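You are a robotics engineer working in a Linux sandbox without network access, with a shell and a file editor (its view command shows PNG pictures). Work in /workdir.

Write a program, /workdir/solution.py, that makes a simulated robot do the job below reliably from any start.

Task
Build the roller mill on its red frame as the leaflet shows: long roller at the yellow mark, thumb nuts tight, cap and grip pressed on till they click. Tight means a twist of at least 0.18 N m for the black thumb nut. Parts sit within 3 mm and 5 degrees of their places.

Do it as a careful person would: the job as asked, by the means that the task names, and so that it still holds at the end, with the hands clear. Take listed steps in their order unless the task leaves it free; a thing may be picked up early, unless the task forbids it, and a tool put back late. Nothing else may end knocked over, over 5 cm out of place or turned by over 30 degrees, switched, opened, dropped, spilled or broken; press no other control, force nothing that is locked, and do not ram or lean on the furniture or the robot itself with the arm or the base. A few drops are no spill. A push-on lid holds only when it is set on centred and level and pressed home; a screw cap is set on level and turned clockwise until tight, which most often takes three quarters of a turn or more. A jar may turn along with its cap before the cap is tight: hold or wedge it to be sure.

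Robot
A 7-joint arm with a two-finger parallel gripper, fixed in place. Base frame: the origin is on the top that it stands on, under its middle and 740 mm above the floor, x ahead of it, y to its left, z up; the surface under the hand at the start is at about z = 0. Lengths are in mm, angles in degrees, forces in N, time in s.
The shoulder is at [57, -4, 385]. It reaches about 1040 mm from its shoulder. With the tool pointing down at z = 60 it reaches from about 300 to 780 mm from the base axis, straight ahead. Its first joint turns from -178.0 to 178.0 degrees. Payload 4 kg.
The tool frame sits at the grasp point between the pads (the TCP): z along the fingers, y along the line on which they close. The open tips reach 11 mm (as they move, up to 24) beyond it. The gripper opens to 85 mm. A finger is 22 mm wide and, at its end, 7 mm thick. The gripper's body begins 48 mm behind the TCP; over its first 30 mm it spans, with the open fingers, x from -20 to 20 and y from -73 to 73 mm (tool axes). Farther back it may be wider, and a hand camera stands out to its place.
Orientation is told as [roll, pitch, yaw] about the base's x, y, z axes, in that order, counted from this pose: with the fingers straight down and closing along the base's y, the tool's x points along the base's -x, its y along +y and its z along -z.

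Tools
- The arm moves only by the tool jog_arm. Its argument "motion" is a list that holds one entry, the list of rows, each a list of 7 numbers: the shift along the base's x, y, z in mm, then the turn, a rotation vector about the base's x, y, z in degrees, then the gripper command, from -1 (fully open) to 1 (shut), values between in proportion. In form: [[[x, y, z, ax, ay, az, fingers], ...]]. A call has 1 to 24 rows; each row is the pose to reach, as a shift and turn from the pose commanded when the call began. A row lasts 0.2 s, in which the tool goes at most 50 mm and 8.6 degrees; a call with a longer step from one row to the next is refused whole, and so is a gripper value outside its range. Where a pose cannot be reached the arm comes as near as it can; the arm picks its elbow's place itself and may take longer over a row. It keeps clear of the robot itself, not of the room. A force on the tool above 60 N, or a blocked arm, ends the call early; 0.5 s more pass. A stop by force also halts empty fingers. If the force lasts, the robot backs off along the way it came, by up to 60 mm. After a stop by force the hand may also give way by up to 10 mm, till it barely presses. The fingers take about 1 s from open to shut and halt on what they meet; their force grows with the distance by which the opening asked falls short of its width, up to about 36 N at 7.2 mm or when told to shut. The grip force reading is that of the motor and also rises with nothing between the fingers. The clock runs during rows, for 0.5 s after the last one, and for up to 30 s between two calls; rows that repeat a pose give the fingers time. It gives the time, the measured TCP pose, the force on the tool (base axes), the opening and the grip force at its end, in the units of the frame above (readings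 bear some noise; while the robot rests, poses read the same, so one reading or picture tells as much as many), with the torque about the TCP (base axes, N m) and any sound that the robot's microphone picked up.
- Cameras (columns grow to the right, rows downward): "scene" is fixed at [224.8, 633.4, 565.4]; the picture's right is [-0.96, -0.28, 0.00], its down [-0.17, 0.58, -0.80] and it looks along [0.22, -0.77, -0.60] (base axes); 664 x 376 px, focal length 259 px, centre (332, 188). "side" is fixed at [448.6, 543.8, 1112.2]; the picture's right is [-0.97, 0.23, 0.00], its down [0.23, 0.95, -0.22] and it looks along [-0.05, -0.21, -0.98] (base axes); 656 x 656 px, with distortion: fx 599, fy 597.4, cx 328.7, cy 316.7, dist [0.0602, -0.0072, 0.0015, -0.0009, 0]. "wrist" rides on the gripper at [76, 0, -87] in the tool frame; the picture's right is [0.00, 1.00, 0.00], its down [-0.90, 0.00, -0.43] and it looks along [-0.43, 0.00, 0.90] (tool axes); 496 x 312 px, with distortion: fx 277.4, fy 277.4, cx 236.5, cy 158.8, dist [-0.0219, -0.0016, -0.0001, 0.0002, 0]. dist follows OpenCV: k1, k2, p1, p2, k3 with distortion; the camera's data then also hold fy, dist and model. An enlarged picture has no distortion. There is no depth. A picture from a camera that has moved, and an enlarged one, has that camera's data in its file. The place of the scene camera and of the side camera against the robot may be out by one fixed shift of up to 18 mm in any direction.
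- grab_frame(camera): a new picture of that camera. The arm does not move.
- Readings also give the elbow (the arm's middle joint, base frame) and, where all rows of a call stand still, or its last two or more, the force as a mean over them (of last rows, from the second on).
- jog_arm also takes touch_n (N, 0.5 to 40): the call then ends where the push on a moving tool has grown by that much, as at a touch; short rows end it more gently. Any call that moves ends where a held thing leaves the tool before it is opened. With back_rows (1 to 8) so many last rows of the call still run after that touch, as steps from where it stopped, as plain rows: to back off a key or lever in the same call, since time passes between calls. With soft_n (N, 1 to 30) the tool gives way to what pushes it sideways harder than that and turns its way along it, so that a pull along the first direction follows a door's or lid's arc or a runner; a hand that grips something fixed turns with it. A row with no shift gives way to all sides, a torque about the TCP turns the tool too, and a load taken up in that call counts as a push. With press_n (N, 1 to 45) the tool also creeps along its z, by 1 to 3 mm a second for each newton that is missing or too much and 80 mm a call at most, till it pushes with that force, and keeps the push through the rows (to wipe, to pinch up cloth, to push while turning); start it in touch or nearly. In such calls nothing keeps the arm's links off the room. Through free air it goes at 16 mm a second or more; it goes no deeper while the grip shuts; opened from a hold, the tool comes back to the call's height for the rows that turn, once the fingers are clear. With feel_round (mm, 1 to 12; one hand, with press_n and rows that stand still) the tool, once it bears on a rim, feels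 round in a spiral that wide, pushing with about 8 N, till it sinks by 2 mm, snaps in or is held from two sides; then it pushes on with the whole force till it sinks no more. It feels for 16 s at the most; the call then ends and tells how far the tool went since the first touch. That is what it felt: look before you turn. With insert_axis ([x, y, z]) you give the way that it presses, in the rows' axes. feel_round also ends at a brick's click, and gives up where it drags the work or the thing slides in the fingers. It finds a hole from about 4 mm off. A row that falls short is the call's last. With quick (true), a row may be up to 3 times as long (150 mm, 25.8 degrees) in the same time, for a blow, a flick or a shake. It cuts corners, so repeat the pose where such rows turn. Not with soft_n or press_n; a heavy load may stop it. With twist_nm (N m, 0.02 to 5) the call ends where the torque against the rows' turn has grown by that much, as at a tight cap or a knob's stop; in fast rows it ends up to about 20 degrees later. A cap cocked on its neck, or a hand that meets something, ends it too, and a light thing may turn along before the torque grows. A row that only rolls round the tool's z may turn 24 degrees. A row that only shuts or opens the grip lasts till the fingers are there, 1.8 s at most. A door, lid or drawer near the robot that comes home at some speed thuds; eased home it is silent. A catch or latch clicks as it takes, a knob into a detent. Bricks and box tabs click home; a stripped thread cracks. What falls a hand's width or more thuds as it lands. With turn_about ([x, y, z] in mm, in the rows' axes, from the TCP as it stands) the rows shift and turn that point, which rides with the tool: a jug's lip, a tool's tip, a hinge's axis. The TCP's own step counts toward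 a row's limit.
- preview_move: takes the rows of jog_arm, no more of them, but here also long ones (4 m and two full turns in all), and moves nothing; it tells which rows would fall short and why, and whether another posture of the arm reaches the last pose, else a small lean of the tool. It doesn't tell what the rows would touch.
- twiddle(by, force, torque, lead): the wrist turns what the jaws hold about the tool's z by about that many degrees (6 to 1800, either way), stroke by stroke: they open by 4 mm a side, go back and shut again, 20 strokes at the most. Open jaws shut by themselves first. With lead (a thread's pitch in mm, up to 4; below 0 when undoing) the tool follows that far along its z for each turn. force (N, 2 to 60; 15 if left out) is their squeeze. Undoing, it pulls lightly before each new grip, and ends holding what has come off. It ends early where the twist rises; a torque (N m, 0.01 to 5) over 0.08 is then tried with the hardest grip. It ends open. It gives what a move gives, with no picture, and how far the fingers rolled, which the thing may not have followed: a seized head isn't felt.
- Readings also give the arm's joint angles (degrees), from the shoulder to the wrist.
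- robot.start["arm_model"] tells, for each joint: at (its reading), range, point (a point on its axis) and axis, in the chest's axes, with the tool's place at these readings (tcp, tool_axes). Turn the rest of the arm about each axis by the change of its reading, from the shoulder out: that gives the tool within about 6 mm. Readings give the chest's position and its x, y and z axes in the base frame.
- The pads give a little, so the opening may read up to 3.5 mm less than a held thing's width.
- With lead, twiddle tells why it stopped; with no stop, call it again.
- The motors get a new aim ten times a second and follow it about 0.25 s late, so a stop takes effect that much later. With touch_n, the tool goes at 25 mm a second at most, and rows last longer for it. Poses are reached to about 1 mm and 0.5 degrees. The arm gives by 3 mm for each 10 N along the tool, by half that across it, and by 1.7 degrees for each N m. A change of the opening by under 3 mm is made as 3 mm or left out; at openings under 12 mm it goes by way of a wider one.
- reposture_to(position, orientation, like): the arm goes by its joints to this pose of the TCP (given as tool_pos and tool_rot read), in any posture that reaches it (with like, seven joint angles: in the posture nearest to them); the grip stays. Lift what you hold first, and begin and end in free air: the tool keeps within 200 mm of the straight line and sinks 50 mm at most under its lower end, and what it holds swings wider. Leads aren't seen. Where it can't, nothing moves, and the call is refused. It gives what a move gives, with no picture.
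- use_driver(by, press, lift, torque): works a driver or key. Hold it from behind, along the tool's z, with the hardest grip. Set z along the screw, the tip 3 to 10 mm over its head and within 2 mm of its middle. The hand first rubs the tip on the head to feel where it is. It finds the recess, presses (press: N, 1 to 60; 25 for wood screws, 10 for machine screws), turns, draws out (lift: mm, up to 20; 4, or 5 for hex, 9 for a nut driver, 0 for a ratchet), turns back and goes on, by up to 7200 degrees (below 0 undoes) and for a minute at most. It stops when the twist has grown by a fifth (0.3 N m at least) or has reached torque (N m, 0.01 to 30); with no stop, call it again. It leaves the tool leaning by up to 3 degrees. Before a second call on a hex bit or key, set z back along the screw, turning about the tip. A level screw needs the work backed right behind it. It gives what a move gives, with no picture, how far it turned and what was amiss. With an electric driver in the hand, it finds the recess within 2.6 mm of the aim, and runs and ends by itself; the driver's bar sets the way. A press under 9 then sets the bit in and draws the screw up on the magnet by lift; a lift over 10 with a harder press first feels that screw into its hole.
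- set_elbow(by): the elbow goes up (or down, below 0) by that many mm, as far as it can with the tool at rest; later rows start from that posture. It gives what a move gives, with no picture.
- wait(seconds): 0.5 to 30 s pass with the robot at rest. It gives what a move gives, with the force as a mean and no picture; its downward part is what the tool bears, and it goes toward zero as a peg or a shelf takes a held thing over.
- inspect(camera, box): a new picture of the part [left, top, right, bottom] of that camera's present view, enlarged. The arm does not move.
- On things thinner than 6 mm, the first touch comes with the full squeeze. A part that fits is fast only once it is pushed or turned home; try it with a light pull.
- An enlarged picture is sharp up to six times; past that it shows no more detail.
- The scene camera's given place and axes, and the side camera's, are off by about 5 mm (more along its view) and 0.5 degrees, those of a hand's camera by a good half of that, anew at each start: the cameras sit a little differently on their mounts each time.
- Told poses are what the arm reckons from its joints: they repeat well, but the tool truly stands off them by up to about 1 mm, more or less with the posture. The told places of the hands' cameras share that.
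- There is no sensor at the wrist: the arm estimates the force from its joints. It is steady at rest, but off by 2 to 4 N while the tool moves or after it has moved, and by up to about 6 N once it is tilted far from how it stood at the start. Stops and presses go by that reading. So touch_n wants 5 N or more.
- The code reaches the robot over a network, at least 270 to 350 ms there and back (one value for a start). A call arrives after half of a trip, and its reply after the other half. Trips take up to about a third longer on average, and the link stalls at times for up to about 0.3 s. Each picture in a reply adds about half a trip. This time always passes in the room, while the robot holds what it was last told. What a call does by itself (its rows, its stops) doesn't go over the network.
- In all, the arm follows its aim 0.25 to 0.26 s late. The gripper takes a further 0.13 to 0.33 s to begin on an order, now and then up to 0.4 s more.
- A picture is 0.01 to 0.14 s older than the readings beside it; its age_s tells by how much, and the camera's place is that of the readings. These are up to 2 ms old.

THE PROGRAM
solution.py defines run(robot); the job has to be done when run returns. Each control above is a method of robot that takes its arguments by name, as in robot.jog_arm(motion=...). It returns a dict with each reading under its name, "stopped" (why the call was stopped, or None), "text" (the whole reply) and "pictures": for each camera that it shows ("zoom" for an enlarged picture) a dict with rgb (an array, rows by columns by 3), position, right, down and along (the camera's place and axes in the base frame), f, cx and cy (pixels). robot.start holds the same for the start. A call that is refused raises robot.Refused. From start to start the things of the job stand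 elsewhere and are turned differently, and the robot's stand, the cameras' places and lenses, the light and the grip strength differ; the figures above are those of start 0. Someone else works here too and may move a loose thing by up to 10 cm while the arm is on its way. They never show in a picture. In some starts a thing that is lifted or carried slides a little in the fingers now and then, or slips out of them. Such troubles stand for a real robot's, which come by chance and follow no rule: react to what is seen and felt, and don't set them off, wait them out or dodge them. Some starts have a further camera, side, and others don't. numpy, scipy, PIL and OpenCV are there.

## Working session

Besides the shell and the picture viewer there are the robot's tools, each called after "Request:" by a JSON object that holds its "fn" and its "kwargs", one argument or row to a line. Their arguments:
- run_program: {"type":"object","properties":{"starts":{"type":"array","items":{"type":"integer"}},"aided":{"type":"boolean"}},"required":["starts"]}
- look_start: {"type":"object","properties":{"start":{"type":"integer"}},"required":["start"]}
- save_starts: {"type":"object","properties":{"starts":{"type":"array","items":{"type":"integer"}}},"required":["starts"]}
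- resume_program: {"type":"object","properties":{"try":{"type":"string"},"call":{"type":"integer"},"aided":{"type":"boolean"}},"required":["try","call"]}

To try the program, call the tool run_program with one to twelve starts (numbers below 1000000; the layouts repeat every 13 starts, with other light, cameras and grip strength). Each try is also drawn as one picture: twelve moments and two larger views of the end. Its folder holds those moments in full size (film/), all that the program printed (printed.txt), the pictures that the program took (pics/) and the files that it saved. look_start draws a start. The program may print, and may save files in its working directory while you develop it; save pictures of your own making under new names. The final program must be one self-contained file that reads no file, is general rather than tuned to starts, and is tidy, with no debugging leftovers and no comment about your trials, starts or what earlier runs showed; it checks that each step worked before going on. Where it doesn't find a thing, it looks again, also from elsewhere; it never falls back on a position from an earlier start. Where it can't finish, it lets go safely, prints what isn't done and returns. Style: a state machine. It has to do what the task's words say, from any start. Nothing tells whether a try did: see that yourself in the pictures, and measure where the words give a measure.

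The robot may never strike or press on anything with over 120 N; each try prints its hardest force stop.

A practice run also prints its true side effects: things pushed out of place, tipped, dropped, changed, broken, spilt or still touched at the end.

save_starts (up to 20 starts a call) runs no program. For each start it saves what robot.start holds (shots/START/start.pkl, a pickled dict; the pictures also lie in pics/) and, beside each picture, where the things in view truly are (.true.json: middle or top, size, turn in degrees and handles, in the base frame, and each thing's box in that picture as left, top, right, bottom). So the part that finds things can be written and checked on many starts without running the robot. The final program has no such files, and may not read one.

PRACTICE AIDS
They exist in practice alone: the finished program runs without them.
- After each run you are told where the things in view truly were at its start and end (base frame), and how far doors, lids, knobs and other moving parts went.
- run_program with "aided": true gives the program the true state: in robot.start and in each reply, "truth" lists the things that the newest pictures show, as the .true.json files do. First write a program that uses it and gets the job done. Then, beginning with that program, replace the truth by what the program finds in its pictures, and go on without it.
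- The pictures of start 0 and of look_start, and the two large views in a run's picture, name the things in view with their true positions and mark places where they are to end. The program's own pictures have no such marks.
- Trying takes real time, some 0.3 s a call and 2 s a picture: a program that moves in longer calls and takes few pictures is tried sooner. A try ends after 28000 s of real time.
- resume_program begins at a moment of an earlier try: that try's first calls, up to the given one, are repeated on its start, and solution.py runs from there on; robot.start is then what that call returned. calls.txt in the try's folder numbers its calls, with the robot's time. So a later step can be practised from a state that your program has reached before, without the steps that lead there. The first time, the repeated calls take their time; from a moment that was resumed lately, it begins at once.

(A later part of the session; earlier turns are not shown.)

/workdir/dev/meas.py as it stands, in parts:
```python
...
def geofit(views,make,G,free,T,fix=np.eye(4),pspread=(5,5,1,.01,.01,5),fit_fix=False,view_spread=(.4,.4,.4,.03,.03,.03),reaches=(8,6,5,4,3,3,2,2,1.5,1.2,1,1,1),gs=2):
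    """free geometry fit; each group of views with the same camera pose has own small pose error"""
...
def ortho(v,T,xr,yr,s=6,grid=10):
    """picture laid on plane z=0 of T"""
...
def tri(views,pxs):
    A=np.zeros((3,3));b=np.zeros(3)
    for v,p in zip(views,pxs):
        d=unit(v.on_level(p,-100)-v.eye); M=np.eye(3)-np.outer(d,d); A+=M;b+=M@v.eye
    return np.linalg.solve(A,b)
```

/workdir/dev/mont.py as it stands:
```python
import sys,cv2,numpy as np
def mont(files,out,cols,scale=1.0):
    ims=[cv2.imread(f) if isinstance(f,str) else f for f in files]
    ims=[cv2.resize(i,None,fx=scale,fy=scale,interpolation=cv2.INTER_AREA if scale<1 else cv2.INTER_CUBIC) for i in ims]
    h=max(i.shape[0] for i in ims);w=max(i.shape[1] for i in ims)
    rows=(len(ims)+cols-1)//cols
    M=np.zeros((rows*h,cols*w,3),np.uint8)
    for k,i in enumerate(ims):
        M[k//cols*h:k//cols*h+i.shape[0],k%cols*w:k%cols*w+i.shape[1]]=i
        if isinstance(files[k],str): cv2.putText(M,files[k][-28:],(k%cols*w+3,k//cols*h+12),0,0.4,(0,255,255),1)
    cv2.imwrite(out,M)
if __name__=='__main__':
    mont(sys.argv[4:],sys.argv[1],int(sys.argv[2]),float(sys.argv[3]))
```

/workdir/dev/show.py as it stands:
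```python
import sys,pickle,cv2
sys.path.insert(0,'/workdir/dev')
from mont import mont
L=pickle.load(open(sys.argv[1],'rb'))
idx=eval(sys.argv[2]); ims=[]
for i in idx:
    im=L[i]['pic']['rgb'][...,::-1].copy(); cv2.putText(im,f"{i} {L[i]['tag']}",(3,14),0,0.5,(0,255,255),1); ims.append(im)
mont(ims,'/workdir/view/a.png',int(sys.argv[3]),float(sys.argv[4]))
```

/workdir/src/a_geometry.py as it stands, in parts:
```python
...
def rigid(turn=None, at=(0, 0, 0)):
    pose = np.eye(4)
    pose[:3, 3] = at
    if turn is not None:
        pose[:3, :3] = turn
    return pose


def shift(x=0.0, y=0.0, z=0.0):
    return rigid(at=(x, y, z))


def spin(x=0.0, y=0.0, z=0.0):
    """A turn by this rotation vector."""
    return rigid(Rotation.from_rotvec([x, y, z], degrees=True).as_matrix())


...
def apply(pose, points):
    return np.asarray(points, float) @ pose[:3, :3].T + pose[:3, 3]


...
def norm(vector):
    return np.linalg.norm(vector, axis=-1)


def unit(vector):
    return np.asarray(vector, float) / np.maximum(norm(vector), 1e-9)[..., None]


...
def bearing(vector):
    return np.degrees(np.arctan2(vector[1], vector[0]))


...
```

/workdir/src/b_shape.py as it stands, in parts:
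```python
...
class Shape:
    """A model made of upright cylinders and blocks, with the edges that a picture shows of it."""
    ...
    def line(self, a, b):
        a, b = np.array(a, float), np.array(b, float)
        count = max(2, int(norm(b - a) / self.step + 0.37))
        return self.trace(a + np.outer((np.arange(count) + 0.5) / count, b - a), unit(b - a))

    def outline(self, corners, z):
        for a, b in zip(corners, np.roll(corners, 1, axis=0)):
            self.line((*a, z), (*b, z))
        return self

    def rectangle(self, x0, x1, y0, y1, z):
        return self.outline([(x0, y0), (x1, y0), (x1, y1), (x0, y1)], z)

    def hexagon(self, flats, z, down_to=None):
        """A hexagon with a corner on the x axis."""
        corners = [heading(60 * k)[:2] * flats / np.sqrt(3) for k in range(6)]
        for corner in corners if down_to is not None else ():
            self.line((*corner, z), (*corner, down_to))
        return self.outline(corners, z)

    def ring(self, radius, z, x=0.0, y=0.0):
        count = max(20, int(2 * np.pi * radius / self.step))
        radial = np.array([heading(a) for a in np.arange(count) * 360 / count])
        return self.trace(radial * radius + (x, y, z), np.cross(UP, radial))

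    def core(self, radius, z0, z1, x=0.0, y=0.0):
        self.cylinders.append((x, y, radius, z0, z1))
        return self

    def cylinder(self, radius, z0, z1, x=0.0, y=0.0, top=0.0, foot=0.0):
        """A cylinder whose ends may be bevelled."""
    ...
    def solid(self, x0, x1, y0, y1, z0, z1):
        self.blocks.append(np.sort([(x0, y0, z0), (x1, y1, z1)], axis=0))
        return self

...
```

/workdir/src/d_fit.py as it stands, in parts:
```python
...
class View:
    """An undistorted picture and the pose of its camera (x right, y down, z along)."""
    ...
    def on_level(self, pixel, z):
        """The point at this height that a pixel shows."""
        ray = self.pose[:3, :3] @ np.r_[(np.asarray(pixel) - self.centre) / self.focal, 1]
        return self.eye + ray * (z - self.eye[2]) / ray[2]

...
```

View /workdir/view/a.png

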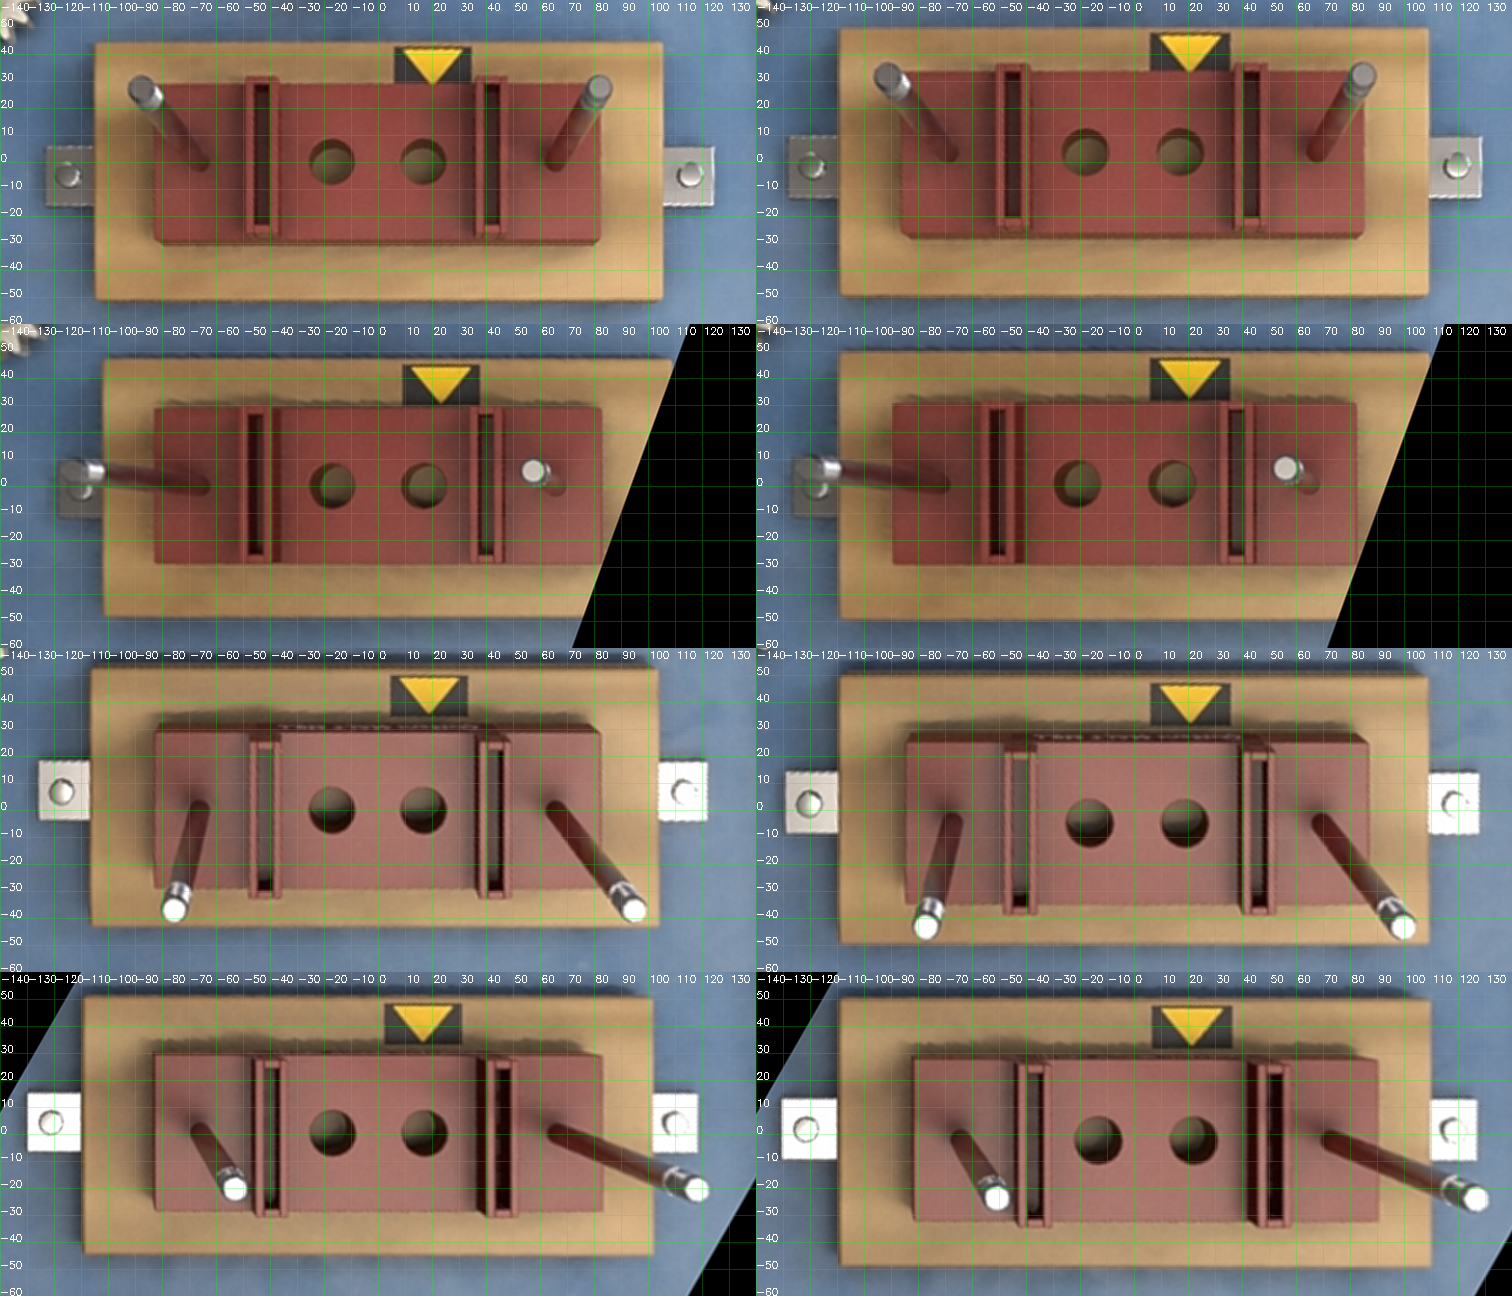

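```bash
cd /workdir; export OMP_NUM_THREADS=1 OPENBLAS_NUM_THREADS=1; cat > dev/m2.py <<'E'
exec(open('/workdir/dev/meas.py').read())
L=pickle.load(open('/workdir/runs/010_start8/log.pkl','rb'))
fix=pickle.load(open('/workdir/dev/fix8.pkl','rb'))
V=[View(l['pic'],fix) for l in L]
def frame(bx,by,bz,rx,ry,rz,hx,hr,px,pz,pr,pc,sx,so,si,sy,syi,sz,mx,mw,m0,m1,tw,t0,t1,mz):
    s=Shape(1.5).solid(-bx,bx,-by,by,0,bz).rectangle(-bx,bx,-by,by,bz).solid(-rx,rx,-ry,ry,bz,rz).rectangle(-rx,rx,-ry,ry,rz)
    for k in (-1,1):
        s.ring(hr,rz,k*hx).core(3,rz,pz-10,k*px).core(pr,pz-10,pz-pc,k*px).ring(pr-pc,pz,k*px).ring(pr,pz-pc,k*px)
        s.solid(k*sx-so,k*sx+so,-sy,sy,rz,sz).rectangle(k*sx-so,k*sx+so,-sy,sy,sz).rectangle(k*sx-si,k*sx+si,-syi,syi,sz)
    s.rectangle(mx-mw,mx+mw,m0,m1,mz).outline([(mx,t0),(mx-tw,t1),(mx+tw,t1)],mz)
    return s
G=dict(bx=109,by=49.3,bz=16,rx=83,ry=29,rz=32,hx=17,hr=8.4,px=65,pz=130,pr=4,pc=1,sx=41.3,so=5.5,si=2.8,sy=28,syi=25.5,sz=40,mx=21,mw=15,m0=32,m1=47,tw=11.5,t0=32.5,t1=46,mz=16.3)
g,T,fix2,ims=geofit(V[0:30],frame,G,list(G),shift(342.1,219.06,0),fix=fix,fit_fix=True,reaches=(4,4,3,3,2,2,1.5,1.2,1,1,1))
pickle.dump((fix2,T),open('/workdir/dev/fix8b.pkl','wb'))
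mont([ims[i] for i in (1,2,3,8,14,20)],'/workdir/view/a.png',2,.8)
E
time python3 dev/m2.py
```

```text
match [0.82 0.79 0.92 0.9  0.79 0.91 0.82 0.84 0.9  0.89 0.71 0.91 0.83 0.87 0.91 0.89 0.82 0.9  0.8  0.79 0.83 0.88 0.79 0.87 0.77 0.8  0.81 0.86 0.74 0.88]
bx=109.62(0.65) by=49.63(0.29) bz=14.89(0.95) rx=82.94(0.49) ry=28.86(0.17) rz=31.83(0.90) hx=16.97(0.11) hr=8.53(0.06) px=65.86(0.40) pz=128.24(0.94) pr=3.06(0.04) pc=0.01(0.05) sx=41.47(0.25) so=5.69(0.04) si=3.06(0.02) sy=28.27(0.17) syi=25.50(0.16) sz=43.28(0.89) mx=20.88(0.13) mw=14.93(0.10) m0=31.60(0.19) m1=47.48(0.28) tw=11.73(0.12) t0=32.30(0.22) t1=46.41(0.28) mz=16.14(0.94)
pose [341.94 218.95   0.02] [ 0.   -0.01 -0.04] fix [-0.68  0.19  0.15  0.05  0.07  0.06]
viewerr  [[0.07, 0.1, -0.36], [-0.04, 0.06, 0.12], [-0.02, -0.09, -0.07], [0.03, -0.05, 0.05], [-0.06, -0.02, 0.25]]
real	0m15.857s
user	0m15.484s
sys	0m0.376s
```

View /workdir/view/a.png

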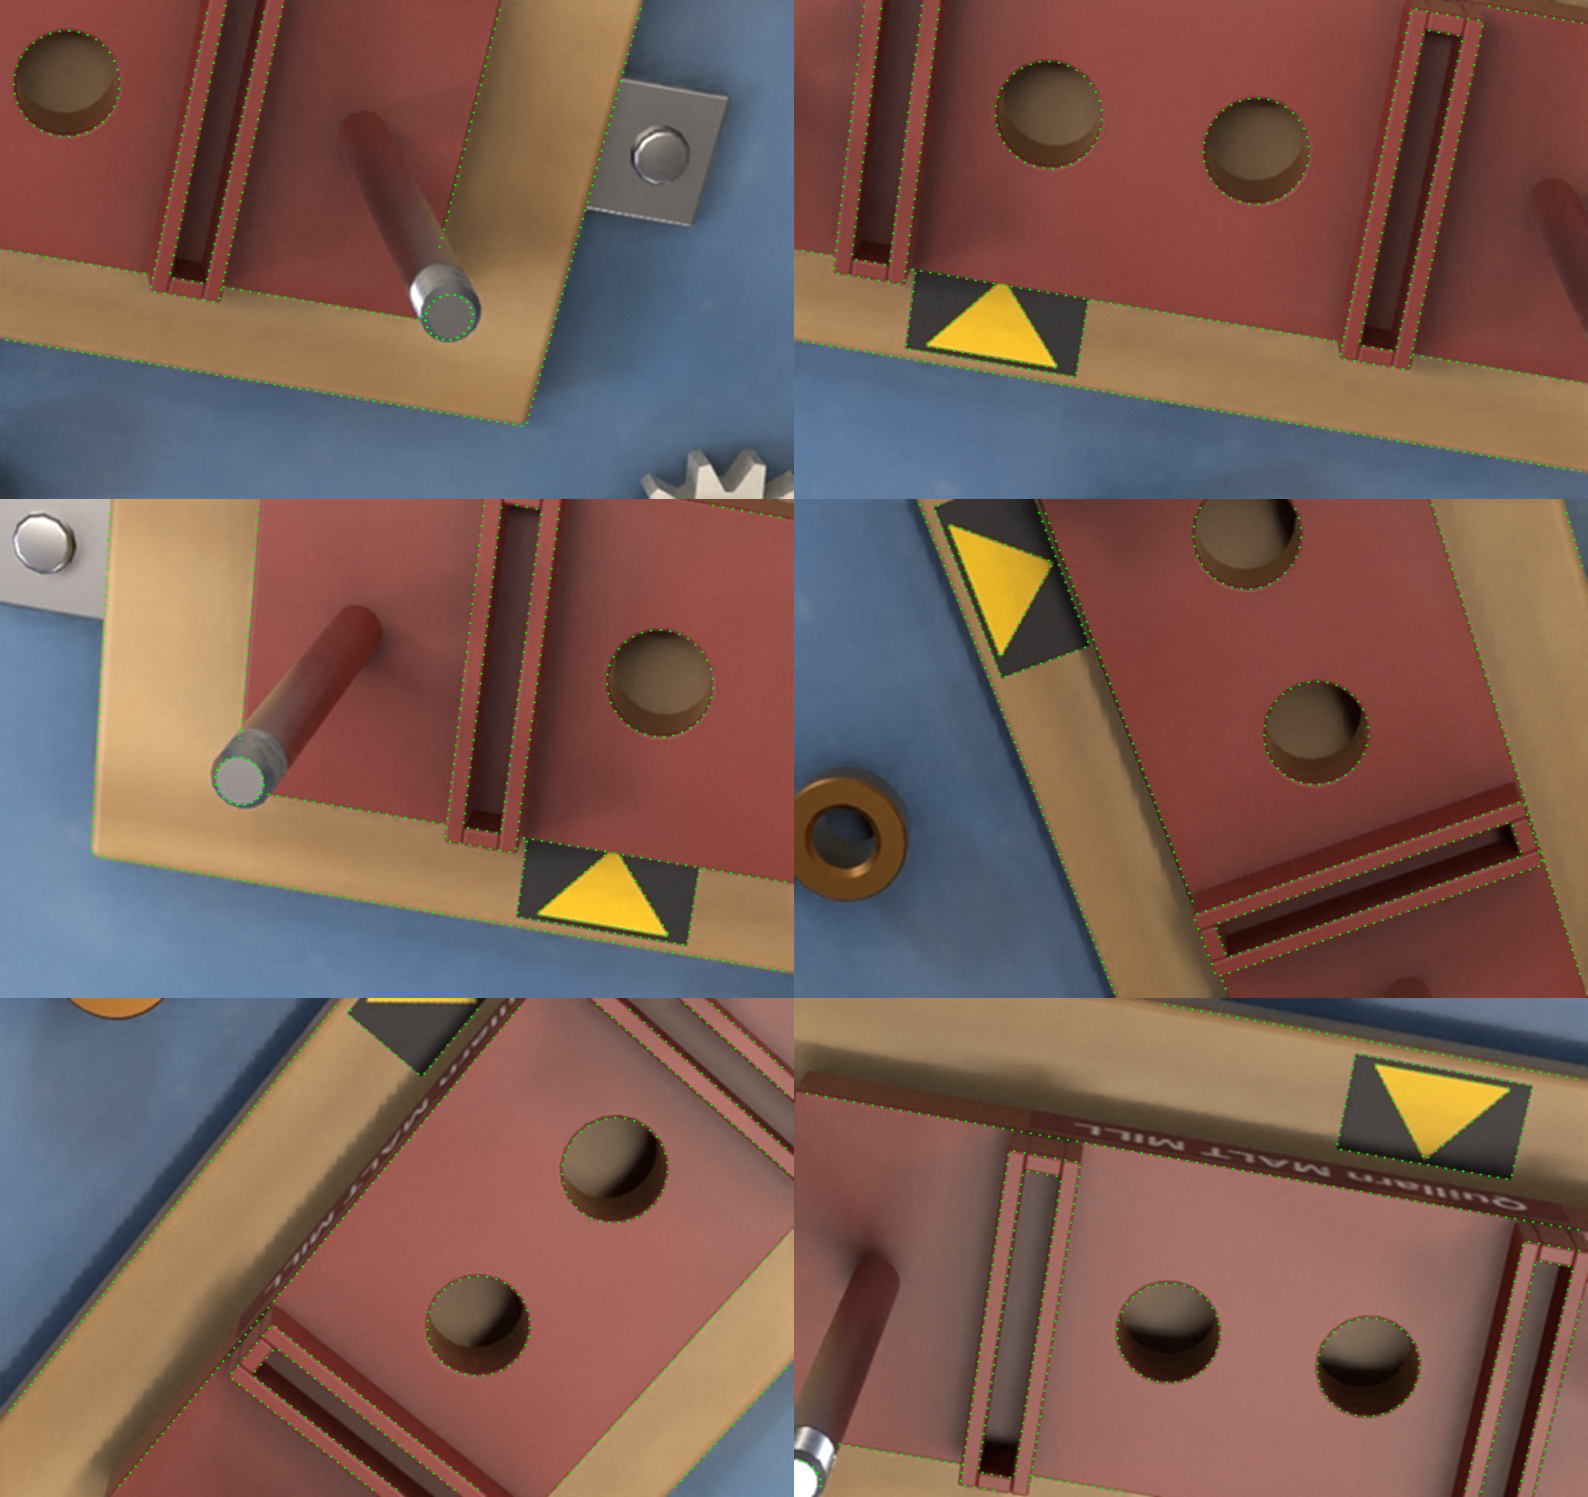

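```bash
cd /workdir; export OMP_NUM_THREADS=1 OPENBLAS_NUM_THREADS=1; python3 dev/show.py runs/010_start8/log.pkl "list(range(30,46))" 4 .8; python3 - <<'E'
import json,glob
seen={}
for f in glob.glob('/workdir/shots/8/pics/*.true.json'):
    for t in json.load(open(f))['things']: seen[(t['name'],tuple(t['centre']))]=t
for k,t in sorted(seen.items()): print(k,t['size'],t['yaw'],t['tilt'],t['foot_top_z'])
E
```

```text
('bearing plate', (-72.0, 307.0, 6.0)) [166.0, 56.0, 12.0] 1.0 0 [0.0, 12.0]
('bronze bush', (330.0, 303.0, 9.0)) [22.0, 21.0, 18.0] -8.0 0 [0.0, 18.0]
('bronze bush', (424.0, 333.0, 9.0)) [22.0, 21.0, 18.0] -113.0 0 [0.0, 18.0]
('bronze bush', (640.0, 381.0, 9.0)) [22.0, 21.0, 18.0] 89.0 0 [0.0, 18.0]
('bronze bush', (796.0, 338.0, 9.0)) [22.0, 21.0, 18.0] 12.0 0 [0.0, 18.0]
('cheek panel', (678.0, 185.0, 65.0)) [5.0, 50.0, 73.0] -178.0 0 [28.0, 101.0]
('cheek panel', (728.0, 186.0, 65.0)) [5.0, 50.0, 73.0] -178.0 0 [28.0, 101.0]
('crank arm', (278.0, 88.0, 18.0)) [85.0, 21.0, 36.0] -64.0 0 [0.0, 36.0]
('long drive roller', (618.0, 95.0, 69.0)) [32.0, 32.0, 138.0] -173.0 0 [0.0, 138.0]
('roller gear', (187.0, 291.0, 10.0)) [39.0, 39.0, 20.0] 146.0 0 [0.0, 20.0]
('roller gear', (468.0, 109.0, 10.0)) [39.0, 39.0, 20.0] 57.0 0 [0.0, 20.0]
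('roller washer', (669.0, 299.0, 39.0)) [24.0, 24.0, 5.0] -178.0 0 [36.0, 41.0]
('roller washer', (671.0, 244.0, 39.0)) [24.0, 24.0, 5.0] -178.0 0 [36.0, 41.0]
('short idler roller', (553.0, 90.0, 60.0)) [32.0, 32.0, 119.0] 94.0 0 [0.0, 119.0]
('spacer tube', (724.0, 301.0, 65.0)) [16.0, 15.0, 74.0] -178.0 0 [28.0, 102.0]
('spacer tube', (726.0, 246.0, 65.0)) [16.0, 15.0, 74.0] -178.0 0 [28.0, 102.0]
```

View /workdir/view/a.png

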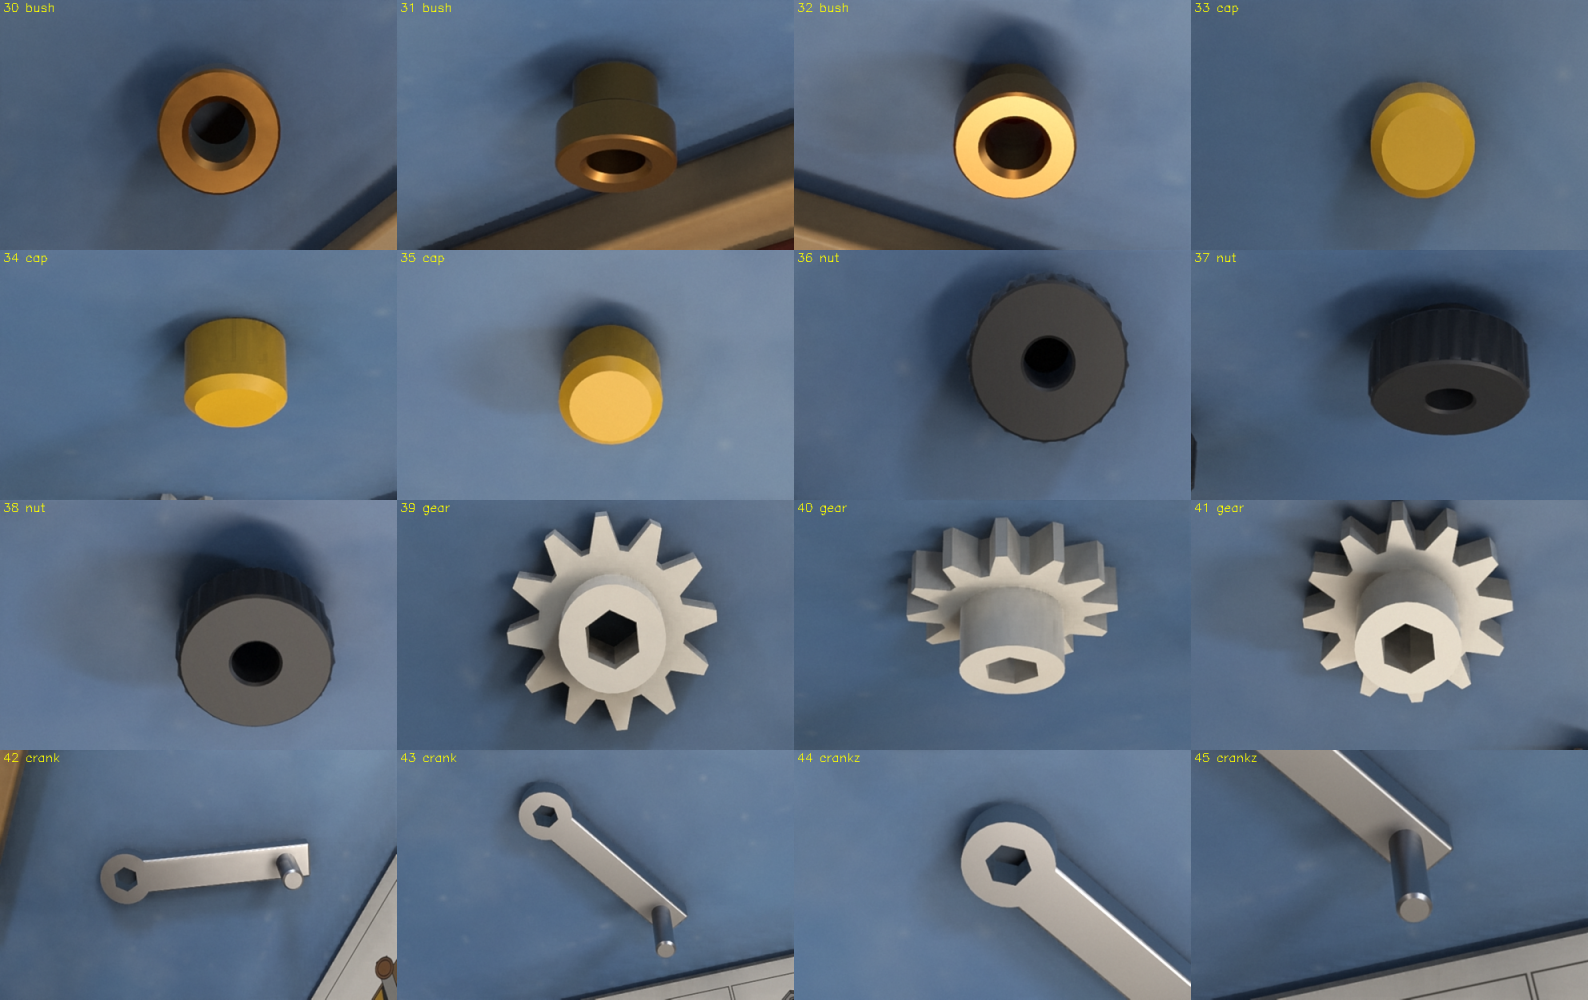

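```bash
cd /workdir; export OMP_NUM_THREADS=1 OPENBLAS_NUM_THREADS=1; cat > dev/m5.py <<'E'
exec(open('/workdir/dev/meas.py').read())
L=pickle.load(open('/workdir/runs/010_start8/log.pkl','rb'))
fix,_=pickle.load(open('/workdir/dev/fix8b.pkl','rb'))
V=[View(l['pic'],fix) for l in L]
def mp(i,u,v): 
    k=i-30; return np.array([u-397*(k%4),v-250*(k//4)])/.8
def T3(pts): return tri([V[i] for i,_,_ in pts],[mp(*p) for p in pts])
pb=T3([(30,219,133),(31,616,164),(32,1015,147)]);pc=T3([(33,1423,147),(34,235,408),(35,610,406)]);pn=T3([(36,1048,362),(37,1449,399),(38,256,662)]);pg=T3([(39,612,639),(40,1012,670),(41,1408,648)])
k1=T3([(42,125,879),(43,545,816),(44,1008,864)]);k2=T3([(42,293,880),(43,666,950),(45,1414,908)])
print(pb,pc,pn,pg,k1,k2,norm((k2-k1)[:2]),bearing(k2-k1))
out=[]
def run(idx,make,G,T,**k):
    g,T,_,ims=geofit([V[i] for i in idx],make,G,list(G),T,fix=fix,pspread=(3,3,.01,.01,.01,k.get('yaw',.01)),reaches=k.get('reaches',(5,4,3,3,2,2,1.5,1.2,1,1,1))); out.extend(ims[:3])
def bush(R,r,h,f,b,c,t): return Shape(.5).cylinder(r,0,f).cylinder(R,f,h,top=t).ring(c,h)
run([30,31,32],bush,dict(R=10.9,r=8,h=18,f=10,b=5.3,c=6.5,t=.5),shift(*pb[:2]))
def cap(R,h,b,bz): return Shape(.5).cylinder(R,0,h-bz).core(R-b,0,h).ring(R-b,h)
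run([33,34,35],cap,dict(R=9,h=pc[2],b=1.8,bz=2),shift(*pc[:2]))
def nut(R,h,t,b,f): return Shape(.5).cylinder(R,f,h,top=t).ring(b,h)
run([36,37,38],nut,dict(R=14.5,h=pn[2],t=.5,b=4.6,f=3),shift(*pn[:2]))
def gear(h,r,af,t,ro,ri,wo,wi):
    c=[]
    for k in range(12): c+=[apply(spin(z=30*k),(x,y,0))[:2] for x,y in((ri,-wi),(ro,-wo),(ro,wo),(ri,wi))]
    return Shape(.5).cylinder(r,t,h).hexagon(af,h).outline(c,t)
t=V[39].on_level(mp(39,602,517),9); print(t,bearing(t-pg))
run([39,40,41],gear,dict(h=20,r=9.3,af=8.8,t=9,ro=19.3,ri=13,wo=.9,wi=2.6),shift(*pg[:2])@spin(z=bearing(t-pg)),yaw=3)
def crank(R,h,af,w,t,e,p,pr,H,c):
    return Shape(.5).cylinder(R,0,h).hexagon(af,h).line((10,w,t),(e,w,t)).line((10,-w,t),(e,-w,t)).line((e,w,t),(e,-w,t)).cylinder(pr,t,H,p,top=c)
run([42,43,44,45],crank,dict(R=10.5,h=k1[2],af=8.8,w=6.3,t=k1[2],e=74.5,p=norm((k2-k1)[:2]),pr=3.8,H=36,c=.8),shift(*k1[:2])@spin(z=bearing(k2-k1)),yaw=2)
mont([o[60:-60,160:-160] for o in out],'/workdir/view/a.png',5,.5)
E
time python3 dev/m5.py
```

```text
[331.74 302.17  18.1 ] [254.69 349.83  14.38] [155.9  398.02  16.01] [187.96 290.23  20.  ] [264.89 117.38   9.87] [293.96  57.47  35.57] 66.58555199317031 -64.11796037695959
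match [0.85 0.76 0.84]
R=11.04(0.02) r=7.59(0.08) h=18.52(0.11) f=10.99(0.12) b=5.30(2.00) c=6.56(0.02) t=0.49(0.02)
pose [331.61 302.23   0.  ] [-0. -0.  0.] fix [ 0.  0.  0.  0.  0. -0.]
match [0.91 0.88 0.9 ]
R=9.56(0.02) h=13.66(0.07) b=2.01(0.03) bz=2.06(0.05)
pose [254.53 349.39   0.  ] [-0. -0. -0.] fix [ 0. -0.  0.  0. -0. -0.]
match [0.58 0.53 0.64]
R=14.09(0.04) h=15.95(0.46) t=-0.00(0.02) b=4.60(2.00) f=2.09(0.50)
pose [155.71 397.94  -0.  ] [-0. -0. -0.] fix [ 0.  0.  0. -0. -0. -0.]
[199.18 306.43   9.  ] 55.29416739575644
match [0.91 0.85 0.82]
h=20.15(0.46) r=9.57(0.03) af=9.06(0.05) t=8.11(0.48) ro=19.67(0.05) ri=13.55(0.05) wo=1.06(0.03) wi=2.79(0.03)
pose [187.88 290.21  -0.  ] [-0.   -0.   55.84] fix [-0.  0.  0. -0. -0. -0.]
match [0.71 0.74 0.7  0.84]
R=10.58(0.03) h=10.06(0.21) af=9.40(0.25) w=6.58(0.02) t=8.86(0.22) e=75.86(0.15) p=66.30(0.11) pr=3.98(0.03) H=35.97(0.26) c=0.75(0.06)
pose [265.05 117.3   -0.  ] [ -0.    -0.   -64.07] fix [ 0.  0.  0.  0. -0. -0.]
real	0m3.779s
user	0m3.350s
sys	0m0.331s
```

View /workdir/view/a.png

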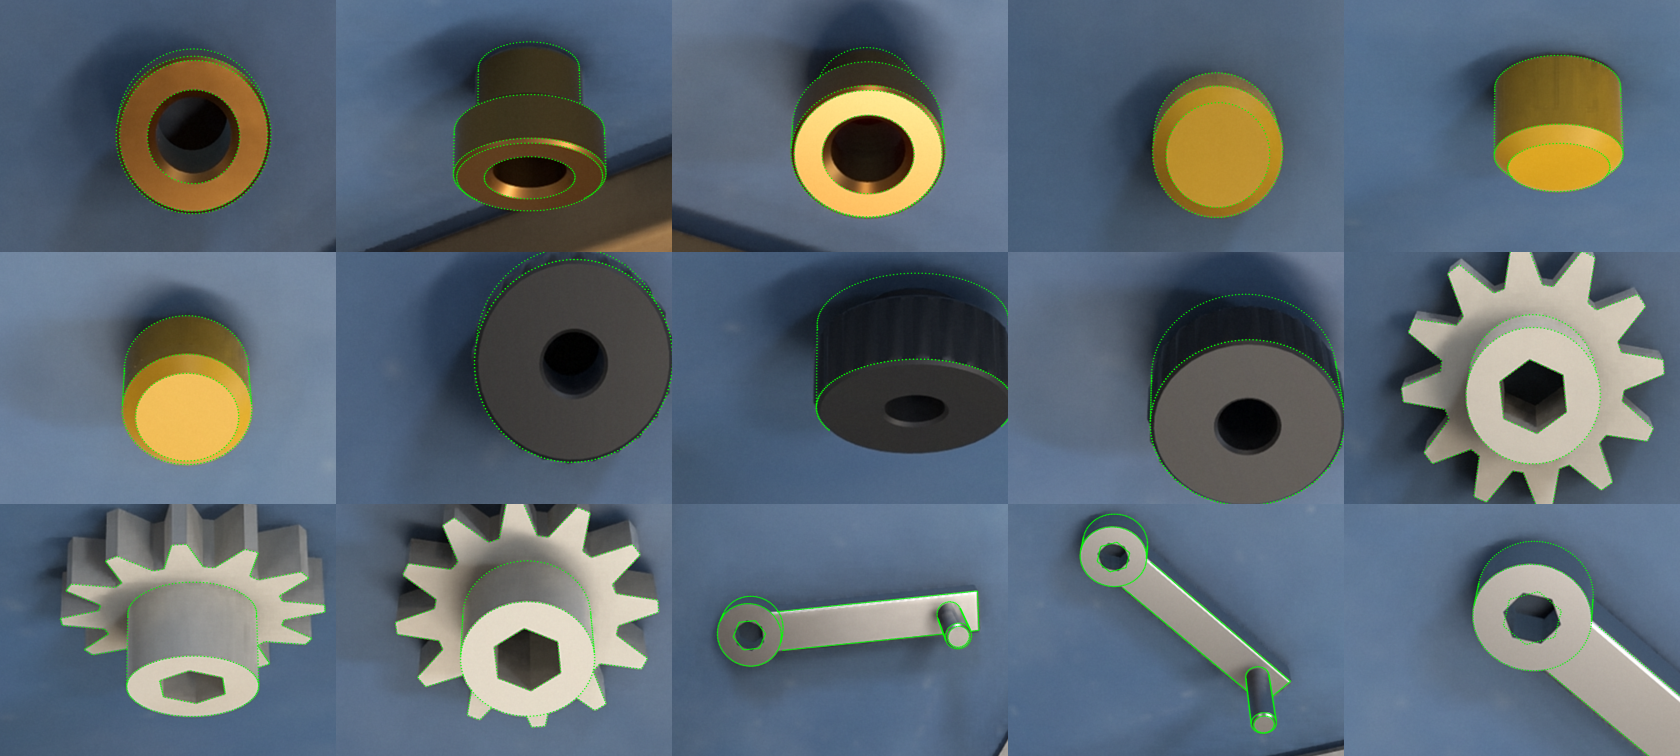

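```bash
cd /workdir; export OMP_NUM_THREADS=1 OPENBLAS_NUM_THREADS=1; python3 dev/show.py runs/010_start8/log.pkl "list(range(46,61))+[82,85,83,84,86]" 4 .8
```

```text
(no output)
```

View /workdir/view/a.png

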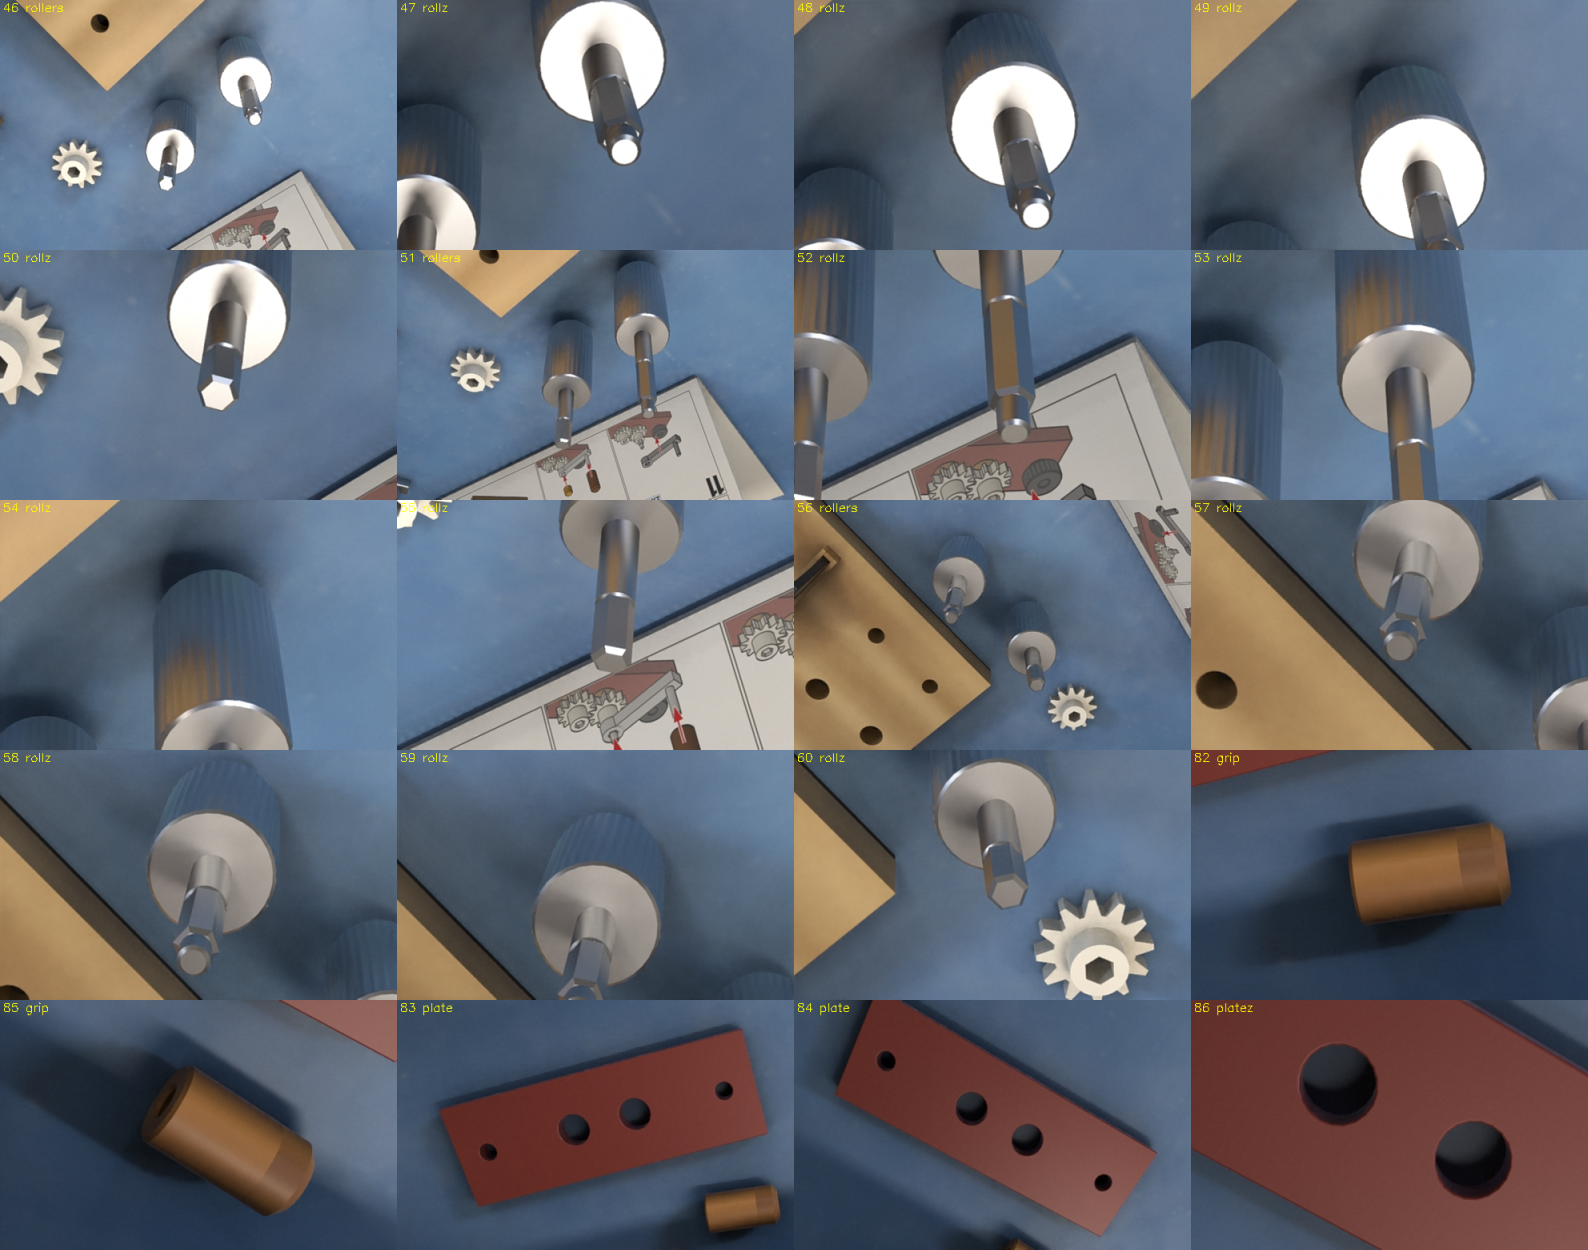

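```bash
cd /workdir; export OMP_NUM_THREADS=1 OPENBLAS_NUM_THREADS=1; cat > dev/m6.py <<'E'
exec(open('/workdir/dev/meas.py').read())
L=pickle.load(open('/workdir/runs/010_start8/log.pkl','rb'))
fix,_=pickle.load(open('/workdir/dev/fix8b.pkl','rb'))
V=[View(l['pic'],fix) for l in L]
order=list(range(46,61))+[82,85,83,84,86]
def mp(i,u,v): 
    k=order.index(i); return np.array([u-397*(k%4),v-250*(k//4)])/.8
def T3(pts): return tri([V[i] for i,_,_ in pts],[mp(*p) for p in pts])
pl=T3([(47,624,151),(52,1014,434),(57,1400,646)]); pi=T3([(50,218,395),(55,612,657),(60,1009,891)]); pf=T3([(48,1013,124),(53,1406,381),(58,211,873)])
print(pl,pi,pf)
def side(v,p,x=(-25,25),z=(-5,145),s=7):
    e=unit((v.eye-p)*(1,1,0)); T=rigid(np.array([np.cross(UP,e),UP,e]).T,(*p[:2],0)); return ortho(v,T,x,z,s,5)
mont([side(V[i],pl) for i in (52,53,54)]+[side(V[i],pi) for i in (55,51)],'/workdir/view/a.png',5,1)
E
time python3 dev/m6.py
```

```text
[619.38  93.06 138.38] [553.96  87.82 117.83] [619.66  93.34  73.7 ]
real	0m0.791s
user	0m0.531s
sys	0m0.262s
```

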